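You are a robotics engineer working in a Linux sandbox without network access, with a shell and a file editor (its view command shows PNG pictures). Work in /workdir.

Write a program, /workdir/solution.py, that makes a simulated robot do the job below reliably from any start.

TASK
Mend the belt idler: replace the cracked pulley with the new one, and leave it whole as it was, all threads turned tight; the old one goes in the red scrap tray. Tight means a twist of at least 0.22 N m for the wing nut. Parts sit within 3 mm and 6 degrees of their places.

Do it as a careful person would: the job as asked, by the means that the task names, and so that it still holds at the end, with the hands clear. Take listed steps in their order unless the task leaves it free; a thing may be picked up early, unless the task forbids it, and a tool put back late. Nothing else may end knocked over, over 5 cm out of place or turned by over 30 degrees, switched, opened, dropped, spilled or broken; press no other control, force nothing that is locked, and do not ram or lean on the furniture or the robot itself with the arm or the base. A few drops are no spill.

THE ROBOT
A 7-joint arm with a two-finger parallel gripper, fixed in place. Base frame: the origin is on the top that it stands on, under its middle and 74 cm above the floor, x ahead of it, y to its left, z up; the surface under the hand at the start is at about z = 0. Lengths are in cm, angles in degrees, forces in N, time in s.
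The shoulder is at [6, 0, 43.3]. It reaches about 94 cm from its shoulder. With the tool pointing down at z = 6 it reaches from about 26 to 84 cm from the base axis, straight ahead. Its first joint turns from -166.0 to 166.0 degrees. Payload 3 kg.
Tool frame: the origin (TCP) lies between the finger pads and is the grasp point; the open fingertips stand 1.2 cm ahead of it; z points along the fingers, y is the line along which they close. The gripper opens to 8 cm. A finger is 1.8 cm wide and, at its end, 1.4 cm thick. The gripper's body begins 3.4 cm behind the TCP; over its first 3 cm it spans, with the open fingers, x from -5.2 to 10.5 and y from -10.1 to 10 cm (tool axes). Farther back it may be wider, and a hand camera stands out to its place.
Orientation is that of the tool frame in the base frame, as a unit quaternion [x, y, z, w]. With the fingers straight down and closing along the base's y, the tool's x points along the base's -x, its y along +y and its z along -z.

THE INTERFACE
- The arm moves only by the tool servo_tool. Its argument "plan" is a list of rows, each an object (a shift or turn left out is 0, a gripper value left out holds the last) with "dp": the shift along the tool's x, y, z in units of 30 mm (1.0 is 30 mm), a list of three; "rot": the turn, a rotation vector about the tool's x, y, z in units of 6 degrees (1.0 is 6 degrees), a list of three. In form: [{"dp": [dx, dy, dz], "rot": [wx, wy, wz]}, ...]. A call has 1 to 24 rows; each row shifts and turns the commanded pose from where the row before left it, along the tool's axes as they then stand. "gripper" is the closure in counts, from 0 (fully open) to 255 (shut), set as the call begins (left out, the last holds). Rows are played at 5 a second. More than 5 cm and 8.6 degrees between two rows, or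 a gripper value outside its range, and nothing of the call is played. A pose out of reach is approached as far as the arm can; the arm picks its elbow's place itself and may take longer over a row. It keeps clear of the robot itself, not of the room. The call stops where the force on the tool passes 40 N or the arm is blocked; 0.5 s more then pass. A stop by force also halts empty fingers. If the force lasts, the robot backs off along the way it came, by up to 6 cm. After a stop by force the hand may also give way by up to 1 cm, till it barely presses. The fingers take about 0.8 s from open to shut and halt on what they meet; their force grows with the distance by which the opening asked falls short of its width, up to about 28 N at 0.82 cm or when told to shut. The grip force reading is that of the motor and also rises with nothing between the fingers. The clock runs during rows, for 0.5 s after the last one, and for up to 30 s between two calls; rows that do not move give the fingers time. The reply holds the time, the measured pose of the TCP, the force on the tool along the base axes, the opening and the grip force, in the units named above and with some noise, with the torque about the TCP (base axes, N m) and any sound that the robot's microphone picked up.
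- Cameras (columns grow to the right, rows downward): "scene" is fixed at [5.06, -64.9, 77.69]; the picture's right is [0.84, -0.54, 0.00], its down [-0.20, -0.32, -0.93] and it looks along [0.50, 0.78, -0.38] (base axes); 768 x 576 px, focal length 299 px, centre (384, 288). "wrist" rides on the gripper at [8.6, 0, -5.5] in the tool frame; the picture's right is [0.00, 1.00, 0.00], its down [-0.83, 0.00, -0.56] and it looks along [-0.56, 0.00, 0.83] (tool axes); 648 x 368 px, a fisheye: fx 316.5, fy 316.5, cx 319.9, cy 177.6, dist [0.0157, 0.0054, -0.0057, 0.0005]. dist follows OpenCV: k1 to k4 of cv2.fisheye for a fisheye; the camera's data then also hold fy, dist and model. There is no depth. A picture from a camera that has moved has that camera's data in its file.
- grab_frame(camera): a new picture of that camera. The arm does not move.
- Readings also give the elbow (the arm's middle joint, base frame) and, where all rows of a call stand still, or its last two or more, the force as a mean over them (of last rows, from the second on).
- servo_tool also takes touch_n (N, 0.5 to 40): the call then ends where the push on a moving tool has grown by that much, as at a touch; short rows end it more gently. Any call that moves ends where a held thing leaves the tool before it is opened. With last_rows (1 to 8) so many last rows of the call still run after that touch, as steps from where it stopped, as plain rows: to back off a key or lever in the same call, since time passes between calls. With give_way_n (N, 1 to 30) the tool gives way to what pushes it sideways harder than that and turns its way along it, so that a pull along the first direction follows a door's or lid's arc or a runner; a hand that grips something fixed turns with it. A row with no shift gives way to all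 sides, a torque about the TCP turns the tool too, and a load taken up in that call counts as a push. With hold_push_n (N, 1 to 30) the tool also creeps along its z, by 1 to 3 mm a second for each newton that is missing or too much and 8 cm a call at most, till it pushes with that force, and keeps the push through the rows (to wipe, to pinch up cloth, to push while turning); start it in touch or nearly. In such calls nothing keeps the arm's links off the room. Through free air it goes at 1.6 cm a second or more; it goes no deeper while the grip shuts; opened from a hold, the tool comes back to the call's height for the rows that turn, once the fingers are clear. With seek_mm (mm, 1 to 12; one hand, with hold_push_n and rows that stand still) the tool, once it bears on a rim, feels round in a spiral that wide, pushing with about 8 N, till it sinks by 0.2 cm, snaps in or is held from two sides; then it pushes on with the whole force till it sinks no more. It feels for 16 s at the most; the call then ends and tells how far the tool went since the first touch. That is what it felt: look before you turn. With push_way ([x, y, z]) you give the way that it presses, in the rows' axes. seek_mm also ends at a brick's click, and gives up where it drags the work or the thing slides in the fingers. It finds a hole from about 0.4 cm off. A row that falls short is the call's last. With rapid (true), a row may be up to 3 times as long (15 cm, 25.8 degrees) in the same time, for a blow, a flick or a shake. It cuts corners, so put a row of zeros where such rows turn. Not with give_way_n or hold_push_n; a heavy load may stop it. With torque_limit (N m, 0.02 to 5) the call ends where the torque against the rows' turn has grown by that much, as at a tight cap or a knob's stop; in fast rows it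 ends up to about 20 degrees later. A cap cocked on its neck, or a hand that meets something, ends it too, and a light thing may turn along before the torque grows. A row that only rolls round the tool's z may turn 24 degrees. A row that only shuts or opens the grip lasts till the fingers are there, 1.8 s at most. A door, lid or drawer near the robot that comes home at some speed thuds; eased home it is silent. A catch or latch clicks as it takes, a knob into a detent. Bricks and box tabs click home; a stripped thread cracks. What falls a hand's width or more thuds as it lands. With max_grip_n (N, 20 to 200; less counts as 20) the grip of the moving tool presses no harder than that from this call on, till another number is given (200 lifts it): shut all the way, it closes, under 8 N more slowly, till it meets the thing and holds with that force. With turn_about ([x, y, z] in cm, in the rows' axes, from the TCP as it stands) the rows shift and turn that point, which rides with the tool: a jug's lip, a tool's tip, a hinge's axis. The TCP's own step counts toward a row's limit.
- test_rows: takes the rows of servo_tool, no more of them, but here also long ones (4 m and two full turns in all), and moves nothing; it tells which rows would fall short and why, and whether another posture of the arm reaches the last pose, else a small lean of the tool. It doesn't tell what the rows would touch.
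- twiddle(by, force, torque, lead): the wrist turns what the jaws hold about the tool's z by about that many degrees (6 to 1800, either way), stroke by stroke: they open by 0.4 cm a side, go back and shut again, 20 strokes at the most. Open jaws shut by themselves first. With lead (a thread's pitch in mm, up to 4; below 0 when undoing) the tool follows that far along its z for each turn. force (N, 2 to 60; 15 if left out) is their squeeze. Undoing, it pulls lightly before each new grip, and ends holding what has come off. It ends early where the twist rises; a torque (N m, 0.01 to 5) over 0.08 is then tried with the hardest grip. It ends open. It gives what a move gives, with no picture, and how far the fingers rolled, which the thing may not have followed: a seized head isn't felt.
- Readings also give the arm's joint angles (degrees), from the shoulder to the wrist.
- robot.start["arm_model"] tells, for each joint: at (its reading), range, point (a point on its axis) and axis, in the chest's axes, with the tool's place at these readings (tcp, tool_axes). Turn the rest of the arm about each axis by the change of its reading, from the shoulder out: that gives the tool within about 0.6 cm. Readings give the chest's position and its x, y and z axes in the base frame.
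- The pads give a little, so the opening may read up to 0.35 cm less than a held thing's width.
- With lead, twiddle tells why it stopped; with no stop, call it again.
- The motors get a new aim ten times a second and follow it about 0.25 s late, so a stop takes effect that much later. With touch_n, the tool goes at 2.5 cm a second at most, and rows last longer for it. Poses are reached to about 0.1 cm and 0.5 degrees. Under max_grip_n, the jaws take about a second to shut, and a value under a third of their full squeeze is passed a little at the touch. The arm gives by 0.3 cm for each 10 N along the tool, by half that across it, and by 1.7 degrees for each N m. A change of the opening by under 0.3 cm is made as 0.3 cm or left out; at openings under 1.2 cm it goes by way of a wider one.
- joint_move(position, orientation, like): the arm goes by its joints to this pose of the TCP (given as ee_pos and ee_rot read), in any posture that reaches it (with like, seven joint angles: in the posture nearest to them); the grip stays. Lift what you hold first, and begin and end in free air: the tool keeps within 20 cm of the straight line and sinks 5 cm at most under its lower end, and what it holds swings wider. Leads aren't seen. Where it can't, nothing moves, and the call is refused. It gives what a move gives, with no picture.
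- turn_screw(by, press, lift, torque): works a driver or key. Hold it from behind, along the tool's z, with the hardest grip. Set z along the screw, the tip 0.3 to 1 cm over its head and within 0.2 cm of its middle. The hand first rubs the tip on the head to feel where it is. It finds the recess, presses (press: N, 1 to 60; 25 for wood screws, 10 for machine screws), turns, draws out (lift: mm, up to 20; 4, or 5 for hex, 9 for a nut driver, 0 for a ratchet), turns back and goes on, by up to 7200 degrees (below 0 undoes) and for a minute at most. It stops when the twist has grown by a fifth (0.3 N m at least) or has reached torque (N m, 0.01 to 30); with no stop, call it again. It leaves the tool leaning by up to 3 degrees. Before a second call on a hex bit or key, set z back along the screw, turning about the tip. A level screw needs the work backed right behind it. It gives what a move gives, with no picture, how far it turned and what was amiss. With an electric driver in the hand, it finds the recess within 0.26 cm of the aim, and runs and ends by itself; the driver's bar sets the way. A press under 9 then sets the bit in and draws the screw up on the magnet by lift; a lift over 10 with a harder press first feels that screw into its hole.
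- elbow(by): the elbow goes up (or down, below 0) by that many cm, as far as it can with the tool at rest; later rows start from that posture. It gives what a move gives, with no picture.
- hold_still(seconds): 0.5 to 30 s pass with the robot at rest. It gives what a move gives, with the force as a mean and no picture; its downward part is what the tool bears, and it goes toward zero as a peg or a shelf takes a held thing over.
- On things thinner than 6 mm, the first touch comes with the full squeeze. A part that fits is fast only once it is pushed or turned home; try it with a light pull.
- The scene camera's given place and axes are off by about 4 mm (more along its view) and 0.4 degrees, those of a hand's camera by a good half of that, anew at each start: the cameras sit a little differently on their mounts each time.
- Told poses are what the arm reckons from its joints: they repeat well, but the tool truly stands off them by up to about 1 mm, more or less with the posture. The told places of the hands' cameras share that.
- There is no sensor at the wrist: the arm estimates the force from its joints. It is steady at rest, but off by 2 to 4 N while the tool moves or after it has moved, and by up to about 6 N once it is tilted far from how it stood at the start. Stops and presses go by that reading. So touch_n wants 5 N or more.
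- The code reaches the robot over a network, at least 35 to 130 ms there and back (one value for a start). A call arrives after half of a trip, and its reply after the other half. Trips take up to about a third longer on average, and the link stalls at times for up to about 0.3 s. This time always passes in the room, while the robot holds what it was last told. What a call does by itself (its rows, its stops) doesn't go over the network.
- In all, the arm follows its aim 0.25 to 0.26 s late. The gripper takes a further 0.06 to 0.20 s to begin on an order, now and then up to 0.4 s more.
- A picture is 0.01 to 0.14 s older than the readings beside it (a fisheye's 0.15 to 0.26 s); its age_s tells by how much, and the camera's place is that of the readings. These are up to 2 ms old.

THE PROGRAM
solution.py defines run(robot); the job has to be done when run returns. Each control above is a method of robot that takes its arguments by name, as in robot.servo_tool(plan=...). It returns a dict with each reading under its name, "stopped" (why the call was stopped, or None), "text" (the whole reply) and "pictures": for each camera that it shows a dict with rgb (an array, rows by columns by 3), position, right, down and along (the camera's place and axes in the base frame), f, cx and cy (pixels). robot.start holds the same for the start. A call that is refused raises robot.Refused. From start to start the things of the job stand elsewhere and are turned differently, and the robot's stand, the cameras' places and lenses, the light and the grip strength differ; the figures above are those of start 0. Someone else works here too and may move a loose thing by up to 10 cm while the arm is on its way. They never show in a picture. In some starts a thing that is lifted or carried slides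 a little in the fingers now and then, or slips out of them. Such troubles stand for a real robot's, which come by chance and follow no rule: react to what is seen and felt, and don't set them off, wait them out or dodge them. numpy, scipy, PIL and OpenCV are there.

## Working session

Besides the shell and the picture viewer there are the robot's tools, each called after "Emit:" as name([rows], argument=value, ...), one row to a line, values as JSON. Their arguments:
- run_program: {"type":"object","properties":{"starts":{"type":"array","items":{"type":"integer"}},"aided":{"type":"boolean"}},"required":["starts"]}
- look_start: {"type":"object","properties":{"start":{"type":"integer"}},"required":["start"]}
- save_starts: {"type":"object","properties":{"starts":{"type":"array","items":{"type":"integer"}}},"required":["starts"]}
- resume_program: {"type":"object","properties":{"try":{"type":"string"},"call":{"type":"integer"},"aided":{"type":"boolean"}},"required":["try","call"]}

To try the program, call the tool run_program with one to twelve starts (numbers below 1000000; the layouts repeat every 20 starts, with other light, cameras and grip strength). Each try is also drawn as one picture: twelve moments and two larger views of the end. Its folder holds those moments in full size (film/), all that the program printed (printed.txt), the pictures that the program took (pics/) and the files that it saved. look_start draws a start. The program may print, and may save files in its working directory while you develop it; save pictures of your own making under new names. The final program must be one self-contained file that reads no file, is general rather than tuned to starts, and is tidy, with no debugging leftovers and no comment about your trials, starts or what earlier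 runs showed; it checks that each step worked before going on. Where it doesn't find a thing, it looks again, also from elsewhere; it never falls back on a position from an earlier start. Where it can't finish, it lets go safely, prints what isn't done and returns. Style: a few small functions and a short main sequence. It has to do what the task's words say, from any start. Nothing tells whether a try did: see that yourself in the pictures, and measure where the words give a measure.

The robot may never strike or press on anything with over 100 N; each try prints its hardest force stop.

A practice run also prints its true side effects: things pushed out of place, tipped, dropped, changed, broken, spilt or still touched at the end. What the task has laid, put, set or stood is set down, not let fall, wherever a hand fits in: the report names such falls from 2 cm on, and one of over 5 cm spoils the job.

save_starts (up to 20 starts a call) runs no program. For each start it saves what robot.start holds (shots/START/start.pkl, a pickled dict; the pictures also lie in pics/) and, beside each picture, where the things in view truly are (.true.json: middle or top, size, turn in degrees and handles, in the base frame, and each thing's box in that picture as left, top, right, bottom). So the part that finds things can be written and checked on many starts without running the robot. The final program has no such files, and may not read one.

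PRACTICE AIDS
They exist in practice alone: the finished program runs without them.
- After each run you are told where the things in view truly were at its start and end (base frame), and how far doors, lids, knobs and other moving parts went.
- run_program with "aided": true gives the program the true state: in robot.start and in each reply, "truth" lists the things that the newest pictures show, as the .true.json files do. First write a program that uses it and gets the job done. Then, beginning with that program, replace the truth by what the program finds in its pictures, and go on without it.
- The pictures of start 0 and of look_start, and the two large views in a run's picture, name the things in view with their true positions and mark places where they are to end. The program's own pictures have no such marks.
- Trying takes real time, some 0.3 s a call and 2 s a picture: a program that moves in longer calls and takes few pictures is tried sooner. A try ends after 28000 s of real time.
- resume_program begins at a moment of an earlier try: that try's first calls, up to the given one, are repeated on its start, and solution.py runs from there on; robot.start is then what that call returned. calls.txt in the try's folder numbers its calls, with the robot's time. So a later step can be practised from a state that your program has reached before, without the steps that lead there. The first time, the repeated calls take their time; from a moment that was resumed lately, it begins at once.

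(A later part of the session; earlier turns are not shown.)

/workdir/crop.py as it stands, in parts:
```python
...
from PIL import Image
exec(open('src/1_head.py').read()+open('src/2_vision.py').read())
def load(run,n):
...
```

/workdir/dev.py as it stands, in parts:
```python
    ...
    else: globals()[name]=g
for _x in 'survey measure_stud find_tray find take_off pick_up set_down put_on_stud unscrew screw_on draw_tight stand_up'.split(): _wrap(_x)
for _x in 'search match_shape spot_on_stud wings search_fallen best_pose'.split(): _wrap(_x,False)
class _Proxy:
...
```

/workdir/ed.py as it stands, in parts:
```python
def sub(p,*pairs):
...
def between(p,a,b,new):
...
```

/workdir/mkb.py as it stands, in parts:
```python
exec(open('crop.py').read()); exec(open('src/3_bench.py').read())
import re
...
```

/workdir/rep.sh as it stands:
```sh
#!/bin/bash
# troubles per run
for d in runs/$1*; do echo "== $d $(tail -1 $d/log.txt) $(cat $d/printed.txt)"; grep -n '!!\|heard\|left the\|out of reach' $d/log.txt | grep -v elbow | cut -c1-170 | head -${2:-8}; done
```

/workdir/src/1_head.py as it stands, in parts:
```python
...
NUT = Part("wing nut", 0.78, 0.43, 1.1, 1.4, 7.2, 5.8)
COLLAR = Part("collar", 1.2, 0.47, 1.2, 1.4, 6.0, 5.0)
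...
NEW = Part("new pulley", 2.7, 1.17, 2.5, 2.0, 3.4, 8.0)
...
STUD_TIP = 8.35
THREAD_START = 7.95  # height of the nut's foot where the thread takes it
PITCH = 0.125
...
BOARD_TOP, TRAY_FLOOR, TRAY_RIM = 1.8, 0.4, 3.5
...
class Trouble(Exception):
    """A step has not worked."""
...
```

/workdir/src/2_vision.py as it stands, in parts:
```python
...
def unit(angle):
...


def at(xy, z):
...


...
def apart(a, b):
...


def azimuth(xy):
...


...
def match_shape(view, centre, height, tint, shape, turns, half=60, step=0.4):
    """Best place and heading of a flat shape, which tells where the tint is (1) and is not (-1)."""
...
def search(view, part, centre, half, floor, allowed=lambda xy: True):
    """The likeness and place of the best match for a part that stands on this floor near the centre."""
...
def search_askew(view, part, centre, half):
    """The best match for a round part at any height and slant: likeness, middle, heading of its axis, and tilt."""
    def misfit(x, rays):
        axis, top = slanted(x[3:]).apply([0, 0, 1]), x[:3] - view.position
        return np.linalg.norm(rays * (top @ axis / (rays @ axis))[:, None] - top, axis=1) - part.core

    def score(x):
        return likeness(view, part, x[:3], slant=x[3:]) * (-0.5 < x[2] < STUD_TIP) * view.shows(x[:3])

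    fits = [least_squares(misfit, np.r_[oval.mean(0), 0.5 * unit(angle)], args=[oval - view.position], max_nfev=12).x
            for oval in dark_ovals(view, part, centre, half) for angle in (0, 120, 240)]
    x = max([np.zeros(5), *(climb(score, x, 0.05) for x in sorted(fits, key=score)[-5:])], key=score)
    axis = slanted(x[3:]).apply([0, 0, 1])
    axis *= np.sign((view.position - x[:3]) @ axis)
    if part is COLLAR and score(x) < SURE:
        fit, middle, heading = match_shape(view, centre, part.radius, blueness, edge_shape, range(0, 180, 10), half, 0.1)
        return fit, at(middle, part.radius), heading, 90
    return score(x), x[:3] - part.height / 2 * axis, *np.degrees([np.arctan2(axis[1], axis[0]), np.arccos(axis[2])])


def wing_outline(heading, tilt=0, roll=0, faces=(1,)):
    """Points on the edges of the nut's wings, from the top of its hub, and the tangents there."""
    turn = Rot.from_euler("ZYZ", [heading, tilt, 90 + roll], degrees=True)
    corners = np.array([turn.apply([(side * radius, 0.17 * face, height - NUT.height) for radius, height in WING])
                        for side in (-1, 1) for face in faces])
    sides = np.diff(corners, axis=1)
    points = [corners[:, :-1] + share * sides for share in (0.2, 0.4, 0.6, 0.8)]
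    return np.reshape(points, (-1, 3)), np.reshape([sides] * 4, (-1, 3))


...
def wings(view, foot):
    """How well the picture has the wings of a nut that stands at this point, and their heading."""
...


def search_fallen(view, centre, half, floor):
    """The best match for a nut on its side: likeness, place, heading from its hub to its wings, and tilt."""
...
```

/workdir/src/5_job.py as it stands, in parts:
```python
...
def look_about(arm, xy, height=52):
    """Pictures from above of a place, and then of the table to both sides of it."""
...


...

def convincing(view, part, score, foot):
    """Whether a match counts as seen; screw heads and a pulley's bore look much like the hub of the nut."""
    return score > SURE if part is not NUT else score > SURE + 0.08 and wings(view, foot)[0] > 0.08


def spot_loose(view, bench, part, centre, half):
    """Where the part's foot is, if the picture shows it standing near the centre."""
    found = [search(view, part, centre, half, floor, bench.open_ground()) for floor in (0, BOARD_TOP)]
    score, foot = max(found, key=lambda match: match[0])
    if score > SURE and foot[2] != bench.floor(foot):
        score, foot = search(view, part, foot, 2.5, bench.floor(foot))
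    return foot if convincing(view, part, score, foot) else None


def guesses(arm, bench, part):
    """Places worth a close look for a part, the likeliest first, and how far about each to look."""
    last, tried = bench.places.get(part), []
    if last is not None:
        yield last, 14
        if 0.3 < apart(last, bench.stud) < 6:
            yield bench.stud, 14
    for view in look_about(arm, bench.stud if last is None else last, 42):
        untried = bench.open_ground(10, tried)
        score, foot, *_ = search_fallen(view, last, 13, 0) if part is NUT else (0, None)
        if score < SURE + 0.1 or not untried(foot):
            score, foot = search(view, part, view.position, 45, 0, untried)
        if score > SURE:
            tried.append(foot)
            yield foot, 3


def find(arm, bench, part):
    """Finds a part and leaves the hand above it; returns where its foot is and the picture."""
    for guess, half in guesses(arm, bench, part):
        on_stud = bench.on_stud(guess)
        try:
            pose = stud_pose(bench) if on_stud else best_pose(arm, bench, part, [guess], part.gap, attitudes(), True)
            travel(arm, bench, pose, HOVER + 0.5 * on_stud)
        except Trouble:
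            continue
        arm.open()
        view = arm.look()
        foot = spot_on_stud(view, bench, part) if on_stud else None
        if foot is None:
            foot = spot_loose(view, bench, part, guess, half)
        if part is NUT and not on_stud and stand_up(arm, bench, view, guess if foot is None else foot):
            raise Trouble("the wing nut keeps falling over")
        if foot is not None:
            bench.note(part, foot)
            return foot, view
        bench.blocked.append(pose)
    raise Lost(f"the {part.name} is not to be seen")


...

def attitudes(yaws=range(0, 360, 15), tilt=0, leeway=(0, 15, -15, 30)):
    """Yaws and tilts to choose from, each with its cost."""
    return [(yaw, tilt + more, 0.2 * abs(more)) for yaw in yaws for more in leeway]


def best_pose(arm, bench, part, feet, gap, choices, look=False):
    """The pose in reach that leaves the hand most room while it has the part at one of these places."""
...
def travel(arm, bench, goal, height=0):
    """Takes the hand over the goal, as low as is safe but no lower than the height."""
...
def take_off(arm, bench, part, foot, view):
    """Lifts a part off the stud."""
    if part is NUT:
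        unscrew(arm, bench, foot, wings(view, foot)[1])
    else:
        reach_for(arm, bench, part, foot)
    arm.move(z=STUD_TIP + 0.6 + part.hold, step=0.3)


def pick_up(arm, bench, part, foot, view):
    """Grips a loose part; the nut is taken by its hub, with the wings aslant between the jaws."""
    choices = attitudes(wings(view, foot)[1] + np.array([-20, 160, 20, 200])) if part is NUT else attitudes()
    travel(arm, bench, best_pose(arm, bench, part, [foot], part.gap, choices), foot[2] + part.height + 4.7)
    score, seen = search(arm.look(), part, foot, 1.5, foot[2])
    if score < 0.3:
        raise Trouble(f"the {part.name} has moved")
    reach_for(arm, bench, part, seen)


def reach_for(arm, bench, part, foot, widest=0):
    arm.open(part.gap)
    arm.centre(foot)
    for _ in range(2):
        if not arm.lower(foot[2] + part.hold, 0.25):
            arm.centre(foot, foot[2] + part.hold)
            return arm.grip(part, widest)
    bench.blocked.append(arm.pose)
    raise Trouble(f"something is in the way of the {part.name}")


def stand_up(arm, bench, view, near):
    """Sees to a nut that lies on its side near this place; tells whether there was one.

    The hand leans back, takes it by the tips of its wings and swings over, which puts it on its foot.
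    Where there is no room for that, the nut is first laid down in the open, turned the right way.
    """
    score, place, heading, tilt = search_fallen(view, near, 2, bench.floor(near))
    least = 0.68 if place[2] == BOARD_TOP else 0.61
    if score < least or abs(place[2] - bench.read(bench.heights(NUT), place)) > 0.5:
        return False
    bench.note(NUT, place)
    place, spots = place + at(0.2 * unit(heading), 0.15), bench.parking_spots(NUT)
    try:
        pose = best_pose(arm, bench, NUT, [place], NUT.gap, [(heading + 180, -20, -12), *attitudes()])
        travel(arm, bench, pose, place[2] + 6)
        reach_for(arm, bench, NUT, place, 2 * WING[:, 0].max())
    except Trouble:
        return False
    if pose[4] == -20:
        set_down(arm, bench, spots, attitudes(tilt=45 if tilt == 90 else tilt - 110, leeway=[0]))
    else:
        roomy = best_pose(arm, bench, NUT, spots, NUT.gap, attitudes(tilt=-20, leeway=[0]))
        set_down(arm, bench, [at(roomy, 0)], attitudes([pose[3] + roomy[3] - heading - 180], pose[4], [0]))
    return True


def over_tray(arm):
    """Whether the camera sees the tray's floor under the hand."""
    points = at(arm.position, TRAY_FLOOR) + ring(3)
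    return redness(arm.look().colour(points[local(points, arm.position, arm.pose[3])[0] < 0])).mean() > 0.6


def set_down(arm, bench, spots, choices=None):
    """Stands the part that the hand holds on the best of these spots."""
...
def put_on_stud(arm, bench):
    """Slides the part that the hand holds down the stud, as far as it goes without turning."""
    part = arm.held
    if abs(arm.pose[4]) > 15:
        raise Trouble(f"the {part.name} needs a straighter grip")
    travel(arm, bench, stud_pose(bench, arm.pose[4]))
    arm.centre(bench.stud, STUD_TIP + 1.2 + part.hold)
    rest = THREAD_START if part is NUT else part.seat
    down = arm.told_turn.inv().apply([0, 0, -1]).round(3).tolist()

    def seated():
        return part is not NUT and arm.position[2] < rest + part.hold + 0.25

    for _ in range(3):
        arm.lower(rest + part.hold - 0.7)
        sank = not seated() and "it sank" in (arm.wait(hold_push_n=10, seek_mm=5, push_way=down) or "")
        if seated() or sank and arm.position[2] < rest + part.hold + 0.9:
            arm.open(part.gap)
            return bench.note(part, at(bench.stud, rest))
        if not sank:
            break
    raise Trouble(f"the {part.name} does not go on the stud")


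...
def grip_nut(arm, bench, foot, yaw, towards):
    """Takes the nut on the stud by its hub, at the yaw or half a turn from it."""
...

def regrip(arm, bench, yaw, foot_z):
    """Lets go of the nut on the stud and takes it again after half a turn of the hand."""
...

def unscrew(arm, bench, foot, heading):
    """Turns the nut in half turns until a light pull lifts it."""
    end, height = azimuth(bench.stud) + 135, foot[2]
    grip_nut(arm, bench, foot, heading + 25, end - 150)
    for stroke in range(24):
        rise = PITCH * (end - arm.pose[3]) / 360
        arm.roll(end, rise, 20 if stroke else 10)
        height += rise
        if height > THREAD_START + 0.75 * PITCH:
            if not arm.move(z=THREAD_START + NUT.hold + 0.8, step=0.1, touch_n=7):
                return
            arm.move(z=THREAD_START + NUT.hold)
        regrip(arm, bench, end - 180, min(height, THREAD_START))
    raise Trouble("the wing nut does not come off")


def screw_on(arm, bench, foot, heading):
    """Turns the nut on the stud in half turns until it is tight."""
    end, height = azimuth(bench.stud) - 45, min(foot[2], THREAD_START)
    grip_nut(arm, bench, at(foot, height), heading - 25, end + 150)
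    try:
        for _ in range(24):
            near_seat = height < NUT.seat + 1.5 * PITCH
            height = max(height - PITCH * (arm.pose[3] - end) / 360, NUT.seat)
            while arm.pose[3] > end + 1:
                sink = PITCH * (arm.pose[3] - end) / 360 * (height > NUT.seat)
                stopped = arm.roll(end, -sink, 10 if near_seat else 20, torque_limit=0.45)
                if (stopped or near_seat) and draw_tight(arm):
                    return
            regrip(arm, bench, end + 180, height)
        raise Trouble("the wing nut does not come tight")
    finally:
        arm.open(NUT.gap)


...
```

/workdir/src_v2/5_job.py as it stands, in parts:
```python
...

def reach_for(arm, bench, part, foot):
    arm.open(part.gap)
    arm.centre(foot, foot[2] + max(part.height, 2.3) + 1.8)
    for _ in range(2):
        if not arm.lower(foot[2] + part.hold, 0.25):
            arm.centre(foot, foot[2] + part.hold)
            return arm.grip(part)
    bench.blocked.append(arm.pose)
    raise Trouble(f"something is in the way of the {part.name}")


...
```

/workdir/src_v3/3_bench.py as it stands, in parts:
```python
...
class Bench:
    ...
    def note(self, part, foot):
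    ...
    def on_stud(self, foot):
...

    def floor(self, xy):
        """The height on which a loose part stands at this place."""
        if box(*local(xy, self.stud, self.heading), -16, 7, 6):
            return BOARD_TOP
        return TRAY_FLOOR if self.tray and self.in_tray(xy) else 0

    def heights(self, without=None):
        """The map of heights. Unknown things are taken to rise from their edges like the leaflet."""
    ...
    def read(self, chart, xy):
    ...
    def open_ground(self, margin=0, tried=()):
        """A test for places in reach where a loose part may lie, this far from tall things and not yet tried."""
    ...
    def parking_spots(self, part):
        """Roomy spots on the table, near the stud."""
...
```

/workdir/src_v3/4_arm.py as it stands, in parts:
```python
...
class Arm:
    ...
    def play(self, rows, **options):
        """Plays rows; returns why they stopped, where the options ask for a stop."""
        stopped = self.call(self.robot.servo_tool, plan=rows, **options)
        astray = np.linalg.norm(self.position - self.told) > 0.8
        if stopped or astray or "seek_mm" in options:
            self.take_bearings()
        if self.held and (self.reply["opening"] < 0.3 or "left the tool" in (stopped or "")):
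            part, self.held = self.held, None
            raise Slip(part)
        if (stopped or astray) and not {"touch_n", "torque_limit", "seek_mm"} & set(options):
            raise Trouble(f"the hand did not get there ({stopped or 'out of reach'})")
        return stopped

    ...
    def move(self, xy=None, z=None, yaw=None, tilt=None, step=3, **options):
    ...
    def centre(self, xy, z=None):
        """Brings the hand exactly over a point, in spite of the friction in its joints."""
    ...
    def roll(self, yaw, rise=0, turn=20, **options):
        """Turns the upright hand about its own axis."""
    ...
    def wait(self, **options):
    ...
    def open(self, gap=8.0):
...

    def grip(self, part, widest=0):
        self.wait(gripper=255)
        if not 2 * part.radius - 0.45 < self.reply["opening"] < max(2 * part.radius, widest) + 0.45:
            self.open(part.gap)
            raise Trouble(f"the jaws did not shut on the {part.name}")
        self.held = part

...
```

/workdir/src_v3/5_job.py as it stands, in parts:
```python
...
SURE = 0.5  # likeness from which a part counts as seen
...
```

```bash
cd /workdir && python3 - <<'E'
from ed import *
p='src/2_vision.py'
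between(p,'    if part is COLLAR and score(x) < SURE:','def wing_outline(','''    fit, middle, heading = match_shape(view, centre, part.radius, blueness, edge_shape, range(0, 180, 10), half, 0.1)
    if part is COLLAR and fit > score(x):
        return fit, at(middle, part.radius), heading, 90
    return score(x), x[:3] - part.height / 2 * axis, *np.degrees([np.arctan2(axis[1], axis[0]), np.arccos(axis[2])])


''')
sub(p,('''    fit, middle, heading = match_shape(view, centre, part.radius, blueness, edge_shape, range(0, 180, 10), half, 0.1)
    if part is COLLAR and fit > score(x):
        return fit, at(middle, part.radius), heading, 90
''','''    if part is COLLAR:
        fit, middle, turn = match_shape(view, centre, part.radius, blueness, edge_shape, range(0, 180, 10), half, 0.1)
        if fit > score(x):
            return fit, at(middle, part.radius), turn, 90
'''))
p='src/4_arm.py'
sub(p,('''        astray = np.linalg.norm(self.position - self.told) > 0.8
        if stopped or astray or "seek_mm" in options:
''','''        if not stopped and np.linalg.norm(self.position - self.told) > 0.8:
            stopped = "it fell short"
        if stopped or "seek_mm" in options:
'''),('''        if (stopped or astray) and not {"touch_n", "torque_limit", "seek_mm"} & set(options):
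            raise Trouble(f"the hand did not get there ({stopped or 'out of reach'})")
''','''        if stopped and not {"touch_n", "torque_limit", "seek_mm"} & set(options):
            raise Trouble(f"the hand did not get there ({stopped})")
'''),('''    def grip(self, part, widest=0):
        self.wait(gripper=255)
        if not 2 * part.radius - 0.45 < self.reply["opening"] < max(2 * part.radius, widest) + 0.45:
''','''    def fits(self, part):
        """Whether the jaws stand as far apart as the part is wide."""
        return abs(self.reply["opening"] - 2 * part.radius) < 0.45

    def grip(self, part, anyhow=False):
        self.wait(gripper=255)
        if not (self.fits(part) or anyhow and 2 * part.radius < self.reply["opening"] < part.gap - 0.5):
'''))
p='src/5_job.py'
between(p,'def convincing(','def guesses(','''def spot_loose(view, bench, part, centre, half):
    """Where the part's foot is, if the picture shows it standing near the centre."""
    found = [search(view, part, centre, half, floor, bench.open_ground()) for floor in (0, BOARD_TOP)]
    score, foot = max(found, key=lambda match: match[0])
    if score > SURE and foot[2] != bench.floor(foot):
        score, foot = search(view, part, foot, 2.5, bench.floor(foot))
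    if score < SURE or bench.stud_between(view.position, foot + (0, 0, part.height)):
        return None
    look_alike = part is NUT and (score < SURE + 0.08 or wings(view, foot)[0] < 0.08)  # a screw head, or a bore
    return None if look_alike else foot


''')
sub(p,('< 6:\n            yield bench.stud, 14','< 14:\n            yield bench.stud, 14'),
('''        score, foot, *_ = search_fallen(view, last, 13, 0) if part is NUT else (0, None)
''','''        score, foot, *_ = search_fallen(view, near, 13, 0) if part is NUT else search_askew(view, part, near, 20)
'''),('''    for view in look_about(arm, bench.stud if last is None else last, 42):
''','''    near = bench.stud if last is None else last
    for view in look_about(arm, near, 42):
'''),
('''        if part is NUT and not on_stud and stand_up(arm, bench, view, guess if foot is None else foot):
            raise Trouble("the wing nut keeps falling over")
''','''        if part is NUT:
            moved = not on_stud and stand_up(arm, bench, view, guess if foot is None else foot)
        else:
            moved = foot is None and lay_flat(arm, bench, part, view, guess, half)
        if moved:
            raise Trouble(f"the {part.name} keeps falling over")
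'''),
('''def attitudes(yaws=range(0, 360, 15), tilt=0, leeway=(0, 15, -15, 30)):
    """Yaws and tilts to choose from, each with its cost."""
    return [(yaw, tilt + more, 0.2 * abs(more)) for yaw in yaws for more in leeway]''','''def attitudes(yaws=range(0, 360, 15), tilt=0, leeway=(0, 15, -15, 30), cost=0):
    """Yaws and tilts to choose from, each with its cost."""
    return [(yaw, tilt + more, cost + 3 * abs(more / 15) ** 3) for yaw in yaws for more in leeway]'''),
('''    choices = attitudes(wings(view, foot)[1] + np.array([-20, 160, 20, 200])) if part is NUT else attitudes()
''','''    choices = attitudes()
    if part is NUT:
        choices += attitudes(wings(view, foot)[1] + np.array([-20, 160, 20, 200]), cost=-20)
'''),
('is taken by its hub, with the wings aslant between the jaws."""','is best taken by its hub, with the wings aslant between the jaws."""'),
('def reach_for(arm, bench, part, foot, widest=0):','def reach_for(arm, bench, part, foot):'),
('return arm.grip(part, widest)','return arm.grip(part, anyhow=not bench.on_stud(foot))'),
('    if abs(arm.pose[4]) > 15:\n','    if abs(arm.pose[4]) > 15 or not arm.fits(part):\n'))
between(p,'def stand_up(','def over_tray(','''def seize(arm, bench, part, place, choices):
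    """Grips a part that has fallen over, as if its foot were at this place; tells whether that worked."""
    bench.note(part, place)
    with suppress(Trouble):
        travel(arm, bench, best_pose(arm, bench, part, [place], part.gap, choices + attitudes()), place[2] + 7)
        reach_for(arm, bench, part, place)
    return arm.held is part


def stand_up(arm, bench, view, near):
    """Sees to a nut that lies on its side near this place; tells whether there was one.

    The hand leans back, takes it by the tips of its wings and swings over, which puts it on its foot.
    Where there is no room for that, the nut is first laid down in the open, turned the right way.
    """
    score, place, heading, tilt = search_fallen(view, near, 2, bench.floor(near))
    least = 0.68 if place[2] == BOARD_TOP else 0.61
    if score < least or abs(place[2] - bench.read(bench.heights(NUT), place)) > 0.5:
        return False
    if not seize(arm, bench, NUT, place + at(0.2 * unit(heading), 0.15), [(heading + 180, -20, -12)]):
        return False
    spots, (yaw, lean) = bench.parking_spots(NUT), arm.pose[3:]
    if lean == -20:
        set_down(arm, bench, spots, attitudes(tilt=45 if tilt == 90 else tilt - 110, leeway=[0]))
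    else:
        roomy = best_pose(arm, bench, NUT, spots, NUT.gap, attitudes(tilt=-20, leeway=[0]))
        set_down(arm, bench, [at(roomy, 0)], attitudes([yaw + roomy[3] - heading - 180], lean, [0]))
    return True


def lay_flat(arm, bench, part, view, near, half):
    """Sees to a round part that lies askew or on its edge near this place; tells whether there was one."""
    score, middle, heading, tilt = search_askew(view, part, near, half)
    if score < 0.65 or apart(middle, bench.stud) < 1.5:
        return False
    place = at(middle, max(middle[2] + 0.3, bench.floor(middle) + 1.4) - part.hold)
    if not seize(arm, bench, part, place, attitudes([heading, heading + 180], leeway=[0], cost=-tilt / 3)):
        return False
    set_down(arm, bench, bench.parking_spots(part), attitudes(tilt=45 if tilt > 55 else arm.pose[4], leeway=[0]))
    return True


''')
between(p,'def unscrew(','def screw_on(','''def comes_off(arm):
    """Tries the nut with a light pull."""
    if arm.move(z=THREAD_START + NUT.hold + 0.8, step=0.1, touch_n=7):
        arm.move(z=THREAD_START + NUT.hold)
        return False
    return True


def unscrew(arm, bench, foot, heading):
    """Turns the nut in half turns until a light pull lifts it."""
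    end, height = azimuth(bench.stud) + 135, foot[2]
    grip_nut(arm, bench, foot, heading + 25, end - 150)
    if height > THREAD_START - PITCH and comes_off(arm):
        return
    for stroke in range(24):
        rise = PITCH * (end - arm.pose[3]) / 360
        if arm.roll(end, rise, 20 if stroke else 10, torque_limit=1.5):
            break
        height += rise
        if height > THREAD_START + 0.75 * PITCH and comes_off(arm):
            return
        regrip(arm, bench, end - 180, min(height, THREAD_START))
    arm.open(NUT.gap)
    raise Trouble("the wing nut does not come off")


''')
sub('src/3_bench.py',('''    def floor(self, xy):''','''    def stud_between(self, eye, point):
        """Whether the line of sight to a point passes through the stud or a part on it."""
        sight = np.linspace(eye, point, 50)
        return np.any((apart(sight, self.stud) < 1) & (sight[:, 2] < STUD_TIP + NEW.height))

    def floor(self, xy):'''))
sub('dev.py',('draw_tight stand_up','draw_tight stand_up lay_flat'),('search_fallen best_pose','search_fallen search_askew best_pose'))
E
bash mk.sh dev inject.py
```

```text
1193 solution.py
```

Emit:
run_program(starts=[140,141,144,147,148,155,163,165], aided=true)

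```text
start 140: the program ran to its end; ended at 833 s after 582 calls; force stops 3, the hardest at 60 N; side effects: none; picture: runs/052_start140/film.png
truly, at the start (base frame, cm): new pulley middle [32.0, 9.5, 1.3], turned -173.0 degrees; spacer collar middle [56.5, 21.0, 6.6], turned 0.0 degrees; wing nut middle [56.5, 21.0, 8.4], turned 0.0 degrees; cracked pulley middle [56.5, 21.0, 4.7], turned 0.0 degrees; red scrap tray top [76.4, 12.1, 0.4], turned -24.0 degrees; ribbon reel middle [37.0, -11.0, 0.9], turned -9.0 degrees
truly, at the end (base frame, cm):

start 141: the program ran to its end; ended at 812 s after 552 calls; force stops 0; side effects: none; picture: runs/052_start141/film.png
truly, at the start (base frame, cm): new pulley middle [6.2, 35.8, 1.3], turned -36.0 degrees; spacer collar middle [21.6, 51.3, 6.6], turned 45.0 degrees; wing nut middle [21.6, 51.3, 8.4], turned 45.0 degrees; cracked pulley middle [21.6, 51.3, 4.7], turned 45.0 degrees; red scrap tray top [43.2, 56.2, 0.4], turned 85.0 degrees; ribbon reel middle [30.4, 14.8, 0.9], turned 36.0 degrees
truly, at the end (base frame, cm): new pulley middle [21.6, 51.3, 4.7], turned -105.0 degrees; spacer collar middle [21.6, 51.3, 6.6], turned 43.0 degrees; wing nut middle [21.6, 51.3, 8.4], turned -171.0 degrees; cracked pulley middle [43.9, 56.0, 1.7], turned 38.0 degrees; red scrap tray top [43.2, 56.2, 0.4], turned 85.0 degrees; scrap tray middle [43.2, 56.2, 1.8], turned 85.0 degrees

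start 144: the program ran to its end; ended at 948 s after 592 calls; force stops 0; side effects: none; picture: runs/052_start144/film.png
truly, at the start (base frame, cm): new pulley middle [46.3, 16.3, 1.3], turned -78.0 degrees; spacer collar middle [51.5, 26.0, 6.6], turned 0.0 degrees; wing nut middle [51.5, 26.0, 8.4], turned 0.0 degrees; cracked pulley middle [51.5, 26.0, 4.7], turned 0.0 degrees; red scrap tray top [81.6, 21.5, 0.4], turned 11.0 degrees; leaflet middle [43.0, 46.4, 13.3], turned 19.0 degrees
truly, at the end (base frame, cm): new pulley middle [46.3, 16.3, 1.3], turned -78.0 degrees; spacer collar middle [51.5, 26.0, 6.6], turned 0.0 degrees; wing nut middle [51.5, 16.9, 0.8], turned 168.0 degrees; cracked pulley middle [51.5, 26.0, 4.7], turned -7.0 degrees; red scrap tray top [81.6, 21.5, 0.4], turned 11.0 degrees; leaflet middle [43.0, 46.4, 13.3], turned 19.0 degrees; scrap tray middle [81.6, 21.5, 1.8], turned 11.0 degrees; drum glide middle [96.7, 68.8, 1.2], turned 10.0 degrees; drum glide middle [102.0, 65.0, 1.2], turned 60.0 degrees
Stopped: the wing nut is not to be seen. Not done: take off the wing nut; take off the collar; put the cracked pulley in the scrap tray; fit the new pulley; fit the collar; fit and tighten the wing nut; check that the cracked pulley is still in the tray.

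start 147: the program ran to its end; ended at 1025 s after 658 calls; force stops 0; side effects: none; picture: runs/052_start147/film.png
truly, at the start (base frame, cm): new pulley middle [62.0, 29.3, 1.3], turned -2.0 degrees; spacer collar middle [49.1, 12.4, 6.6], turned -135.0 degrees; wing nut middle [49.1, 12.4, 8.4], turned -135.0 degrees; cracked pulley middle [49.1, 12.4, 4.7], turned -135.0 degrees; red scrap tray top [40.4, -3.9, 0.4], turned -141.0 degrees; scrap tray middle [40.4, -3.9, 1.8], turned -141.0 degrees; leaflet middle [68.2, -20.5, 13.3], turned -127.0 degrees
truly, at the end (base frame, cm): new pulley middle [49.2, 12.4, 4.7], turned -17.0 degrees; spacer collar middle [49.2, 12.4, 6.6], turned 30.0 degrees; wing nut middle [49.1, 12.4, 8.4], turned 57.0 degrees; cracked pulley middle [38.4, -2.2, 1.7], turned 12.0 degrees; red scrap tray top [40.4, -3.9, 0.4], turned -141.0 degrees; scrap tray middle [40.4, -3.9, 1.8], turned -141.0 degrees; leaflet middle [68.5, -24.5, 13.3], turned -133.0 degrees

start 148: the program ran to its end; ended at 982 s after 620 calls; force stops 0; side effects: none; picture: runs/052_start148/film.png
truly, at the start (base frame, cm): new pulley middle [27.6, 29.3, 1.3], turned 176.0 degrees; spacer collar middle [56.5, 26.0, 6.6], turned 0.0 degrees; wing nut middle [56.5, 26.0, 8.4], turned 0.0 degrees; cracked pulley middle [56.5, 26.0, 4.7], turned 0.0 degrees; red scrap tray top [74.0, 20.8, 0.4], turned -8.0 degrees
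truly, at the end (base frame, cm): new pulley middle [56.6, 26.0, 4.7], turned 134.0 degrees; spacer collar middle [56.6, 26.0, 6.6], turned -126.0 degrees; wing nut middle [56.5, 26.0, 8.4], turned -30.0 degrees; cracked pulley middle [70.9, 21.8, 1.7], turned 36.0 degrees; red scrap tray top [74.0, 20.8, 0.4], turned -8.0 degrees; scrap tray middle [74.0, 20.8, 1.8], turned -8.0 degrees; leaflet middle [61.4, 58.2, 13.3], turned -17.0 degrees

start 155: the program ran to its end; ended at 784 s after 504 calls; force stops 0; side effects: none; picture: runs/052_start155/film.png
truly, at the start (base frame, cm): new pulley middle [57.7, 30.4, 1.3], turned -73.0 degrees; spacer collar middle [56.5, 21.0, 6.6], turned 0.0 degrees; wing nut middle [56.5, 21.0, 8.4], turned 0.0 degrees; cracked pulley middle [56.5, 21.0, 4.7], turned 0.0 degrees; red scrap tray top [78.5, 14.0, 0.4], turned 1.0 degrees; ribbon reel middle [37.0, -11.0, 0.9], turned -9.0 degrees; leaflet middle [51.5, 48.2, 13.3], turned 7.0 degrees
truly, at the end (base frame, cm): new pulley middle [56.5, 21.1, 4.7], turned -164.0 degrees; spacer collar middle [56.6, 21.0, 6.6], turned -45.0 degrees; wing nut middle [56.5, 21.0, 8.4], turned 144.0 degrees; cracked pulley middle [78.6, 14.3, 1.7], turned -45.0 degrees; red scrap tray top [78.5, 14.0, 0.4], turned 1.0 degrees; scrap tray middle [78.5, 14.0, 1.8], turned 1.0 degrees; leaflet middle [51.5, 48.2, 13.3], turned 7.0 degrees

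start 163: the program ran to its end; ended at 771 s after 538 calls; force stops 0; side effects: none; picture: runs/052_start163/film.png
truly, at the start (base frame, cm): new pulley middle [15.5, 29.0, 1.3], turned 85.0 degrees; spacer collar middle [21.6, 51.3, 6.6], turned 45.0 degrees; wing nut middle [21.6, 51.3, 8.4], turned 45.0 degrees; cracked pulley middle [21.6, 51.3, 4.7], turned 45.0 degrees; red scrap tray top [45.4, 58.0, 0.4], turned 68.0 degrees; ribbon reel middle [30.4, 14.8, 0.9], turned 36.0 degrees
truly, at the end (base frame, cm): new pulley middle [21.6, 51.3, 4.7], turned -151.0 degrees; spacer collar middle [21.6, 51.3, 6.6], turned -112.0 degrees; wing nut middle [21.6, 51.3, 8.4], turned 60.0 degrees; cracked pulley middle [45.4, 58.2, 1.7], turned 15.0 degrees; red scrap tray top [45.4, 58.0, 0.4], turned 68.0 degrees; scrap tray middle [45.4, 58.0, 1.8], turned 68.0 degrees

start 165: the program ran to its end; ended at 1346 s after 832 calls; force stops 0; side effects: none; picture: runs/052_start165/film.png
truly, at the start (base frame, cm): new pulley middle [61.6, 34.7, 1.3], turned 173.0 degrees; spacer collar middle [51.5, 21.0, 6.6], turned 0.0 degrees; wing nut middle [51.5, 21.0, 8.4], turned 0.0 degrees; cracked pulley middle [51.5, 21.0, 4.7], turned 0.0 degrees; red scrap tray top [77.4, 35.0, 0.4], turned 7.0 degrees; leaflet middle [57.7, 57.4, 13.3], turned -2.0 degrees
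truly, at the end (base frame, cm): new pulley middle [51.5, 21.0, 4.7], turned 8.0 degrees; spacer collar middle [51.6, 21.0, 6.6], turned -45.0 degrees; wing nut middle [51.5, 21.0, 8.4], turned 146.0 degrees; cracked pulley middle [77.1, 34.7, 1.7], turned 75.0 degrees; red scrap tray top [77.4, 35.0, 0.4], turned 7.0 degrees; scrap tray middle [77.4, 35.0, 1.8], turned 7.0 degrees; leaflet middle [57.7, 57.4, 13.3], turned -2.0 degrees; drum glide middle [96.7, 63.8, 1.2], turned 10.0 degrees; drum glide middle [102.0, 60.0, 1.2], turned 60.0 degrees; glide bin middle [102.0, 62.0, 2.3], turned 0.0 degrees
```

```bash
cd /workdir && ls && bash rep.sh 052 2>&1 | head -150
```

```text
cal.pkl
crop.py
dev.py
ed.py
inject.py
lib0.py
lib1.py
lib2.py
lying.pkl
mk.sh
mkb.py
mkres.py
mkres2.py
mont.py
mont2.py
mr.sh
pics
pr.sh
pr2.sh
probe.py
rep.sh
resume.py
resume2.py
runs
sheet.py
shots
solution.py
src
src_v1
src_v2
src_v3
start0
t1.py
t10.py
t11.py
t12.py
t13.py
t14.py
t15.py
t16.py
t17.py
t18.py
t19.py
t2.py
t20.py
t21.py
t22.py
t23.py
t24.py
t25.py
t26.py
t27.py
t28.py
t3.py
t30.py
t4.py
t5.py
t6.py
t7.py
t8.py
t9.py
tv.py
vis0.py
== runs/052_start140 END 832.7 [ 0.21 -0.08  0.16  0.04  0.18  0.08] 
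85: !! DROP cracked pulley [68.3  15.69  6.65]
86: !! set_down Slip the cracked pulley slipped out of the fingers
121: !! DROP collar [59.62 22.87 10.94]
122: !! put_on_stud Slip the collar slipped out of the fingers
135: !! DROP collar [58.05 21.9  11.03]
136: !! put_on_stud Slip the collar slipped out of the fingers
145: !! pick_up Trouble the collar has moved
161: !! pick_up Trouble the collar has moved
== runs/052_start141 END 811.6 [ 0.02  0.11  0.52 -0.09  0.01  0.04] 
86: !! DROP cracked pulley [32.52 53.65  6.65]
87: !! set_down Slip the cracked pulley slipped out of the fingers
124: !! DROP new pulley [15.06 44.76  7.76]
125: !! put_on_stud Slip the new pulley slipped out of the fingers
156: !! find Trouble the new pulley keeps falling over
200: !! DROP wing nut [27.89 44.18  6.12]
201: !! put_on_stud Slip the wing nut slipped out of the fingers
== runs/052_start144 END 948.3 [-0.02  0.02  0.1  -0.01  0.01  0.02] Stopped: the wing nut is not to be seen. Not done: take off the wing nut; take off the collar; put the cracked pulley in the scrap tray; fit the new pulley; fit the collar; fit and tighten the wing nut; check that the cracked pulley is still in the tray.
50: !! DROP wing nut [51.49 26.04 10.89]
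51: !! set_down Slip the wing nut slipped out of the fingers
70: !! DROP wing nut [55.   25.73 10.95]
71: !! set_down Slip the wing nut slipped out of the fingers
88: !! DROP wing nut [55.01 18.81  8.06]
89: !! set_down Slip the wing nut slipped out of the fingers
238: !! find Lost the wing nut is not to be seen
403: !! find Lost the wing nut is not to be seen
== runs/052_start147 END 1025.2 [-0.06 -0.05  0.14 -0.02  0.08  0.07] 
50: !! DROP wing nut [50.41 10.91 10.95]
51: !! set_down Slip the wing nut slipped out of the fingers
149:   !! DROP wing nut [48.74  8.88 11.04]
150:   !! set_down Slip the wing nut slipped out of the fingers
151:  !! stand_up Slip the wing nut slipped out of the fingers
152: !! find Slip the wing nut slipped out of the fingers
181: !! find Trouble the wing nut keeps falling over
219: !! find Trouble the wing nut keeps falling over
== runs/052_start148 END 981.5 [ 0.07  0.07  0.05 -0.04  0.08  0.03] 
53: !! DROP wing nut [55.2  15.39  6.11]
54: !! set_down Slip the wing nut slipped out of the fingers
140: !! find Trouble the wing nut keeps falling over
154: !! find Trouble the wing nut keeps falling over
189: !! DROP cracked pulley [70.35 22.09  6.65]
190: !! set_down Slip the cracked pulley slipped out of the fingers
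211: . servo {} t 621.5 [27.57, 29.23, 6.08] F [1.4, 1.0, -0.5] T -0.07 op 1.47 j3 -0.7  ['stopped in row 5: the held thing left the tool; the commande']
212: !! put_on_stud Slip the new pulley slipped out of the fingers
== runs/052_start155 END 784.4 [ 0.13 -0.07  0.49 -0.04  0.13  0.07] 
51: !! DROP wing nut [56.51 16.37 10.96]
52: !! set_down Slip the wing nut slipped out of the fingers
81: !! find Trouble the wing nut keeps falling over
96: !! find Trouble the wing nut keeps falling over
== runs/052_start163 END 771.0 [ 0.25  0.22  0.39 -0.17  0.15  0.03] 
69: !! DROP collar [25.92 41.49  6.14]
70: !! set_down Slip the collar slipped out of the fingers
107: !! pick_up Trouble the new pulley has moved
118: !! DROP new pulley [18.13 47.11 10.33]
119: !! put_on_stud Slip the new pulley slipped out of the fingers
130: !! pick_up Trouble something is in the way of the new pulley
144: !! find Trouble the new pulley keeps falling over
169: !! DROP collar [24.49 44.61  7.07]
== runs/052_start165 END 1346.3 [ 0.08  0.08 -0.07  0.05 -0.08 -0.06] 
52: !! DROP wing nut [58.64 20.95  7.12]
53: !! set_down Slip the wing nut slipped out of the fingers
194: !! find Lost the wing nut is not to be seen
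212: !! pick_up Trouble something is in the way of the wing nut
229: !! pick_up Trouble something is in the way of the wing nut
275: !! pick_up Trouble something is in the way of the wing nut
321: !! DROP wing nut [52.96 30.07  8.07]
322: !! set_down Slip the wing nut slipped out of the fingers
```

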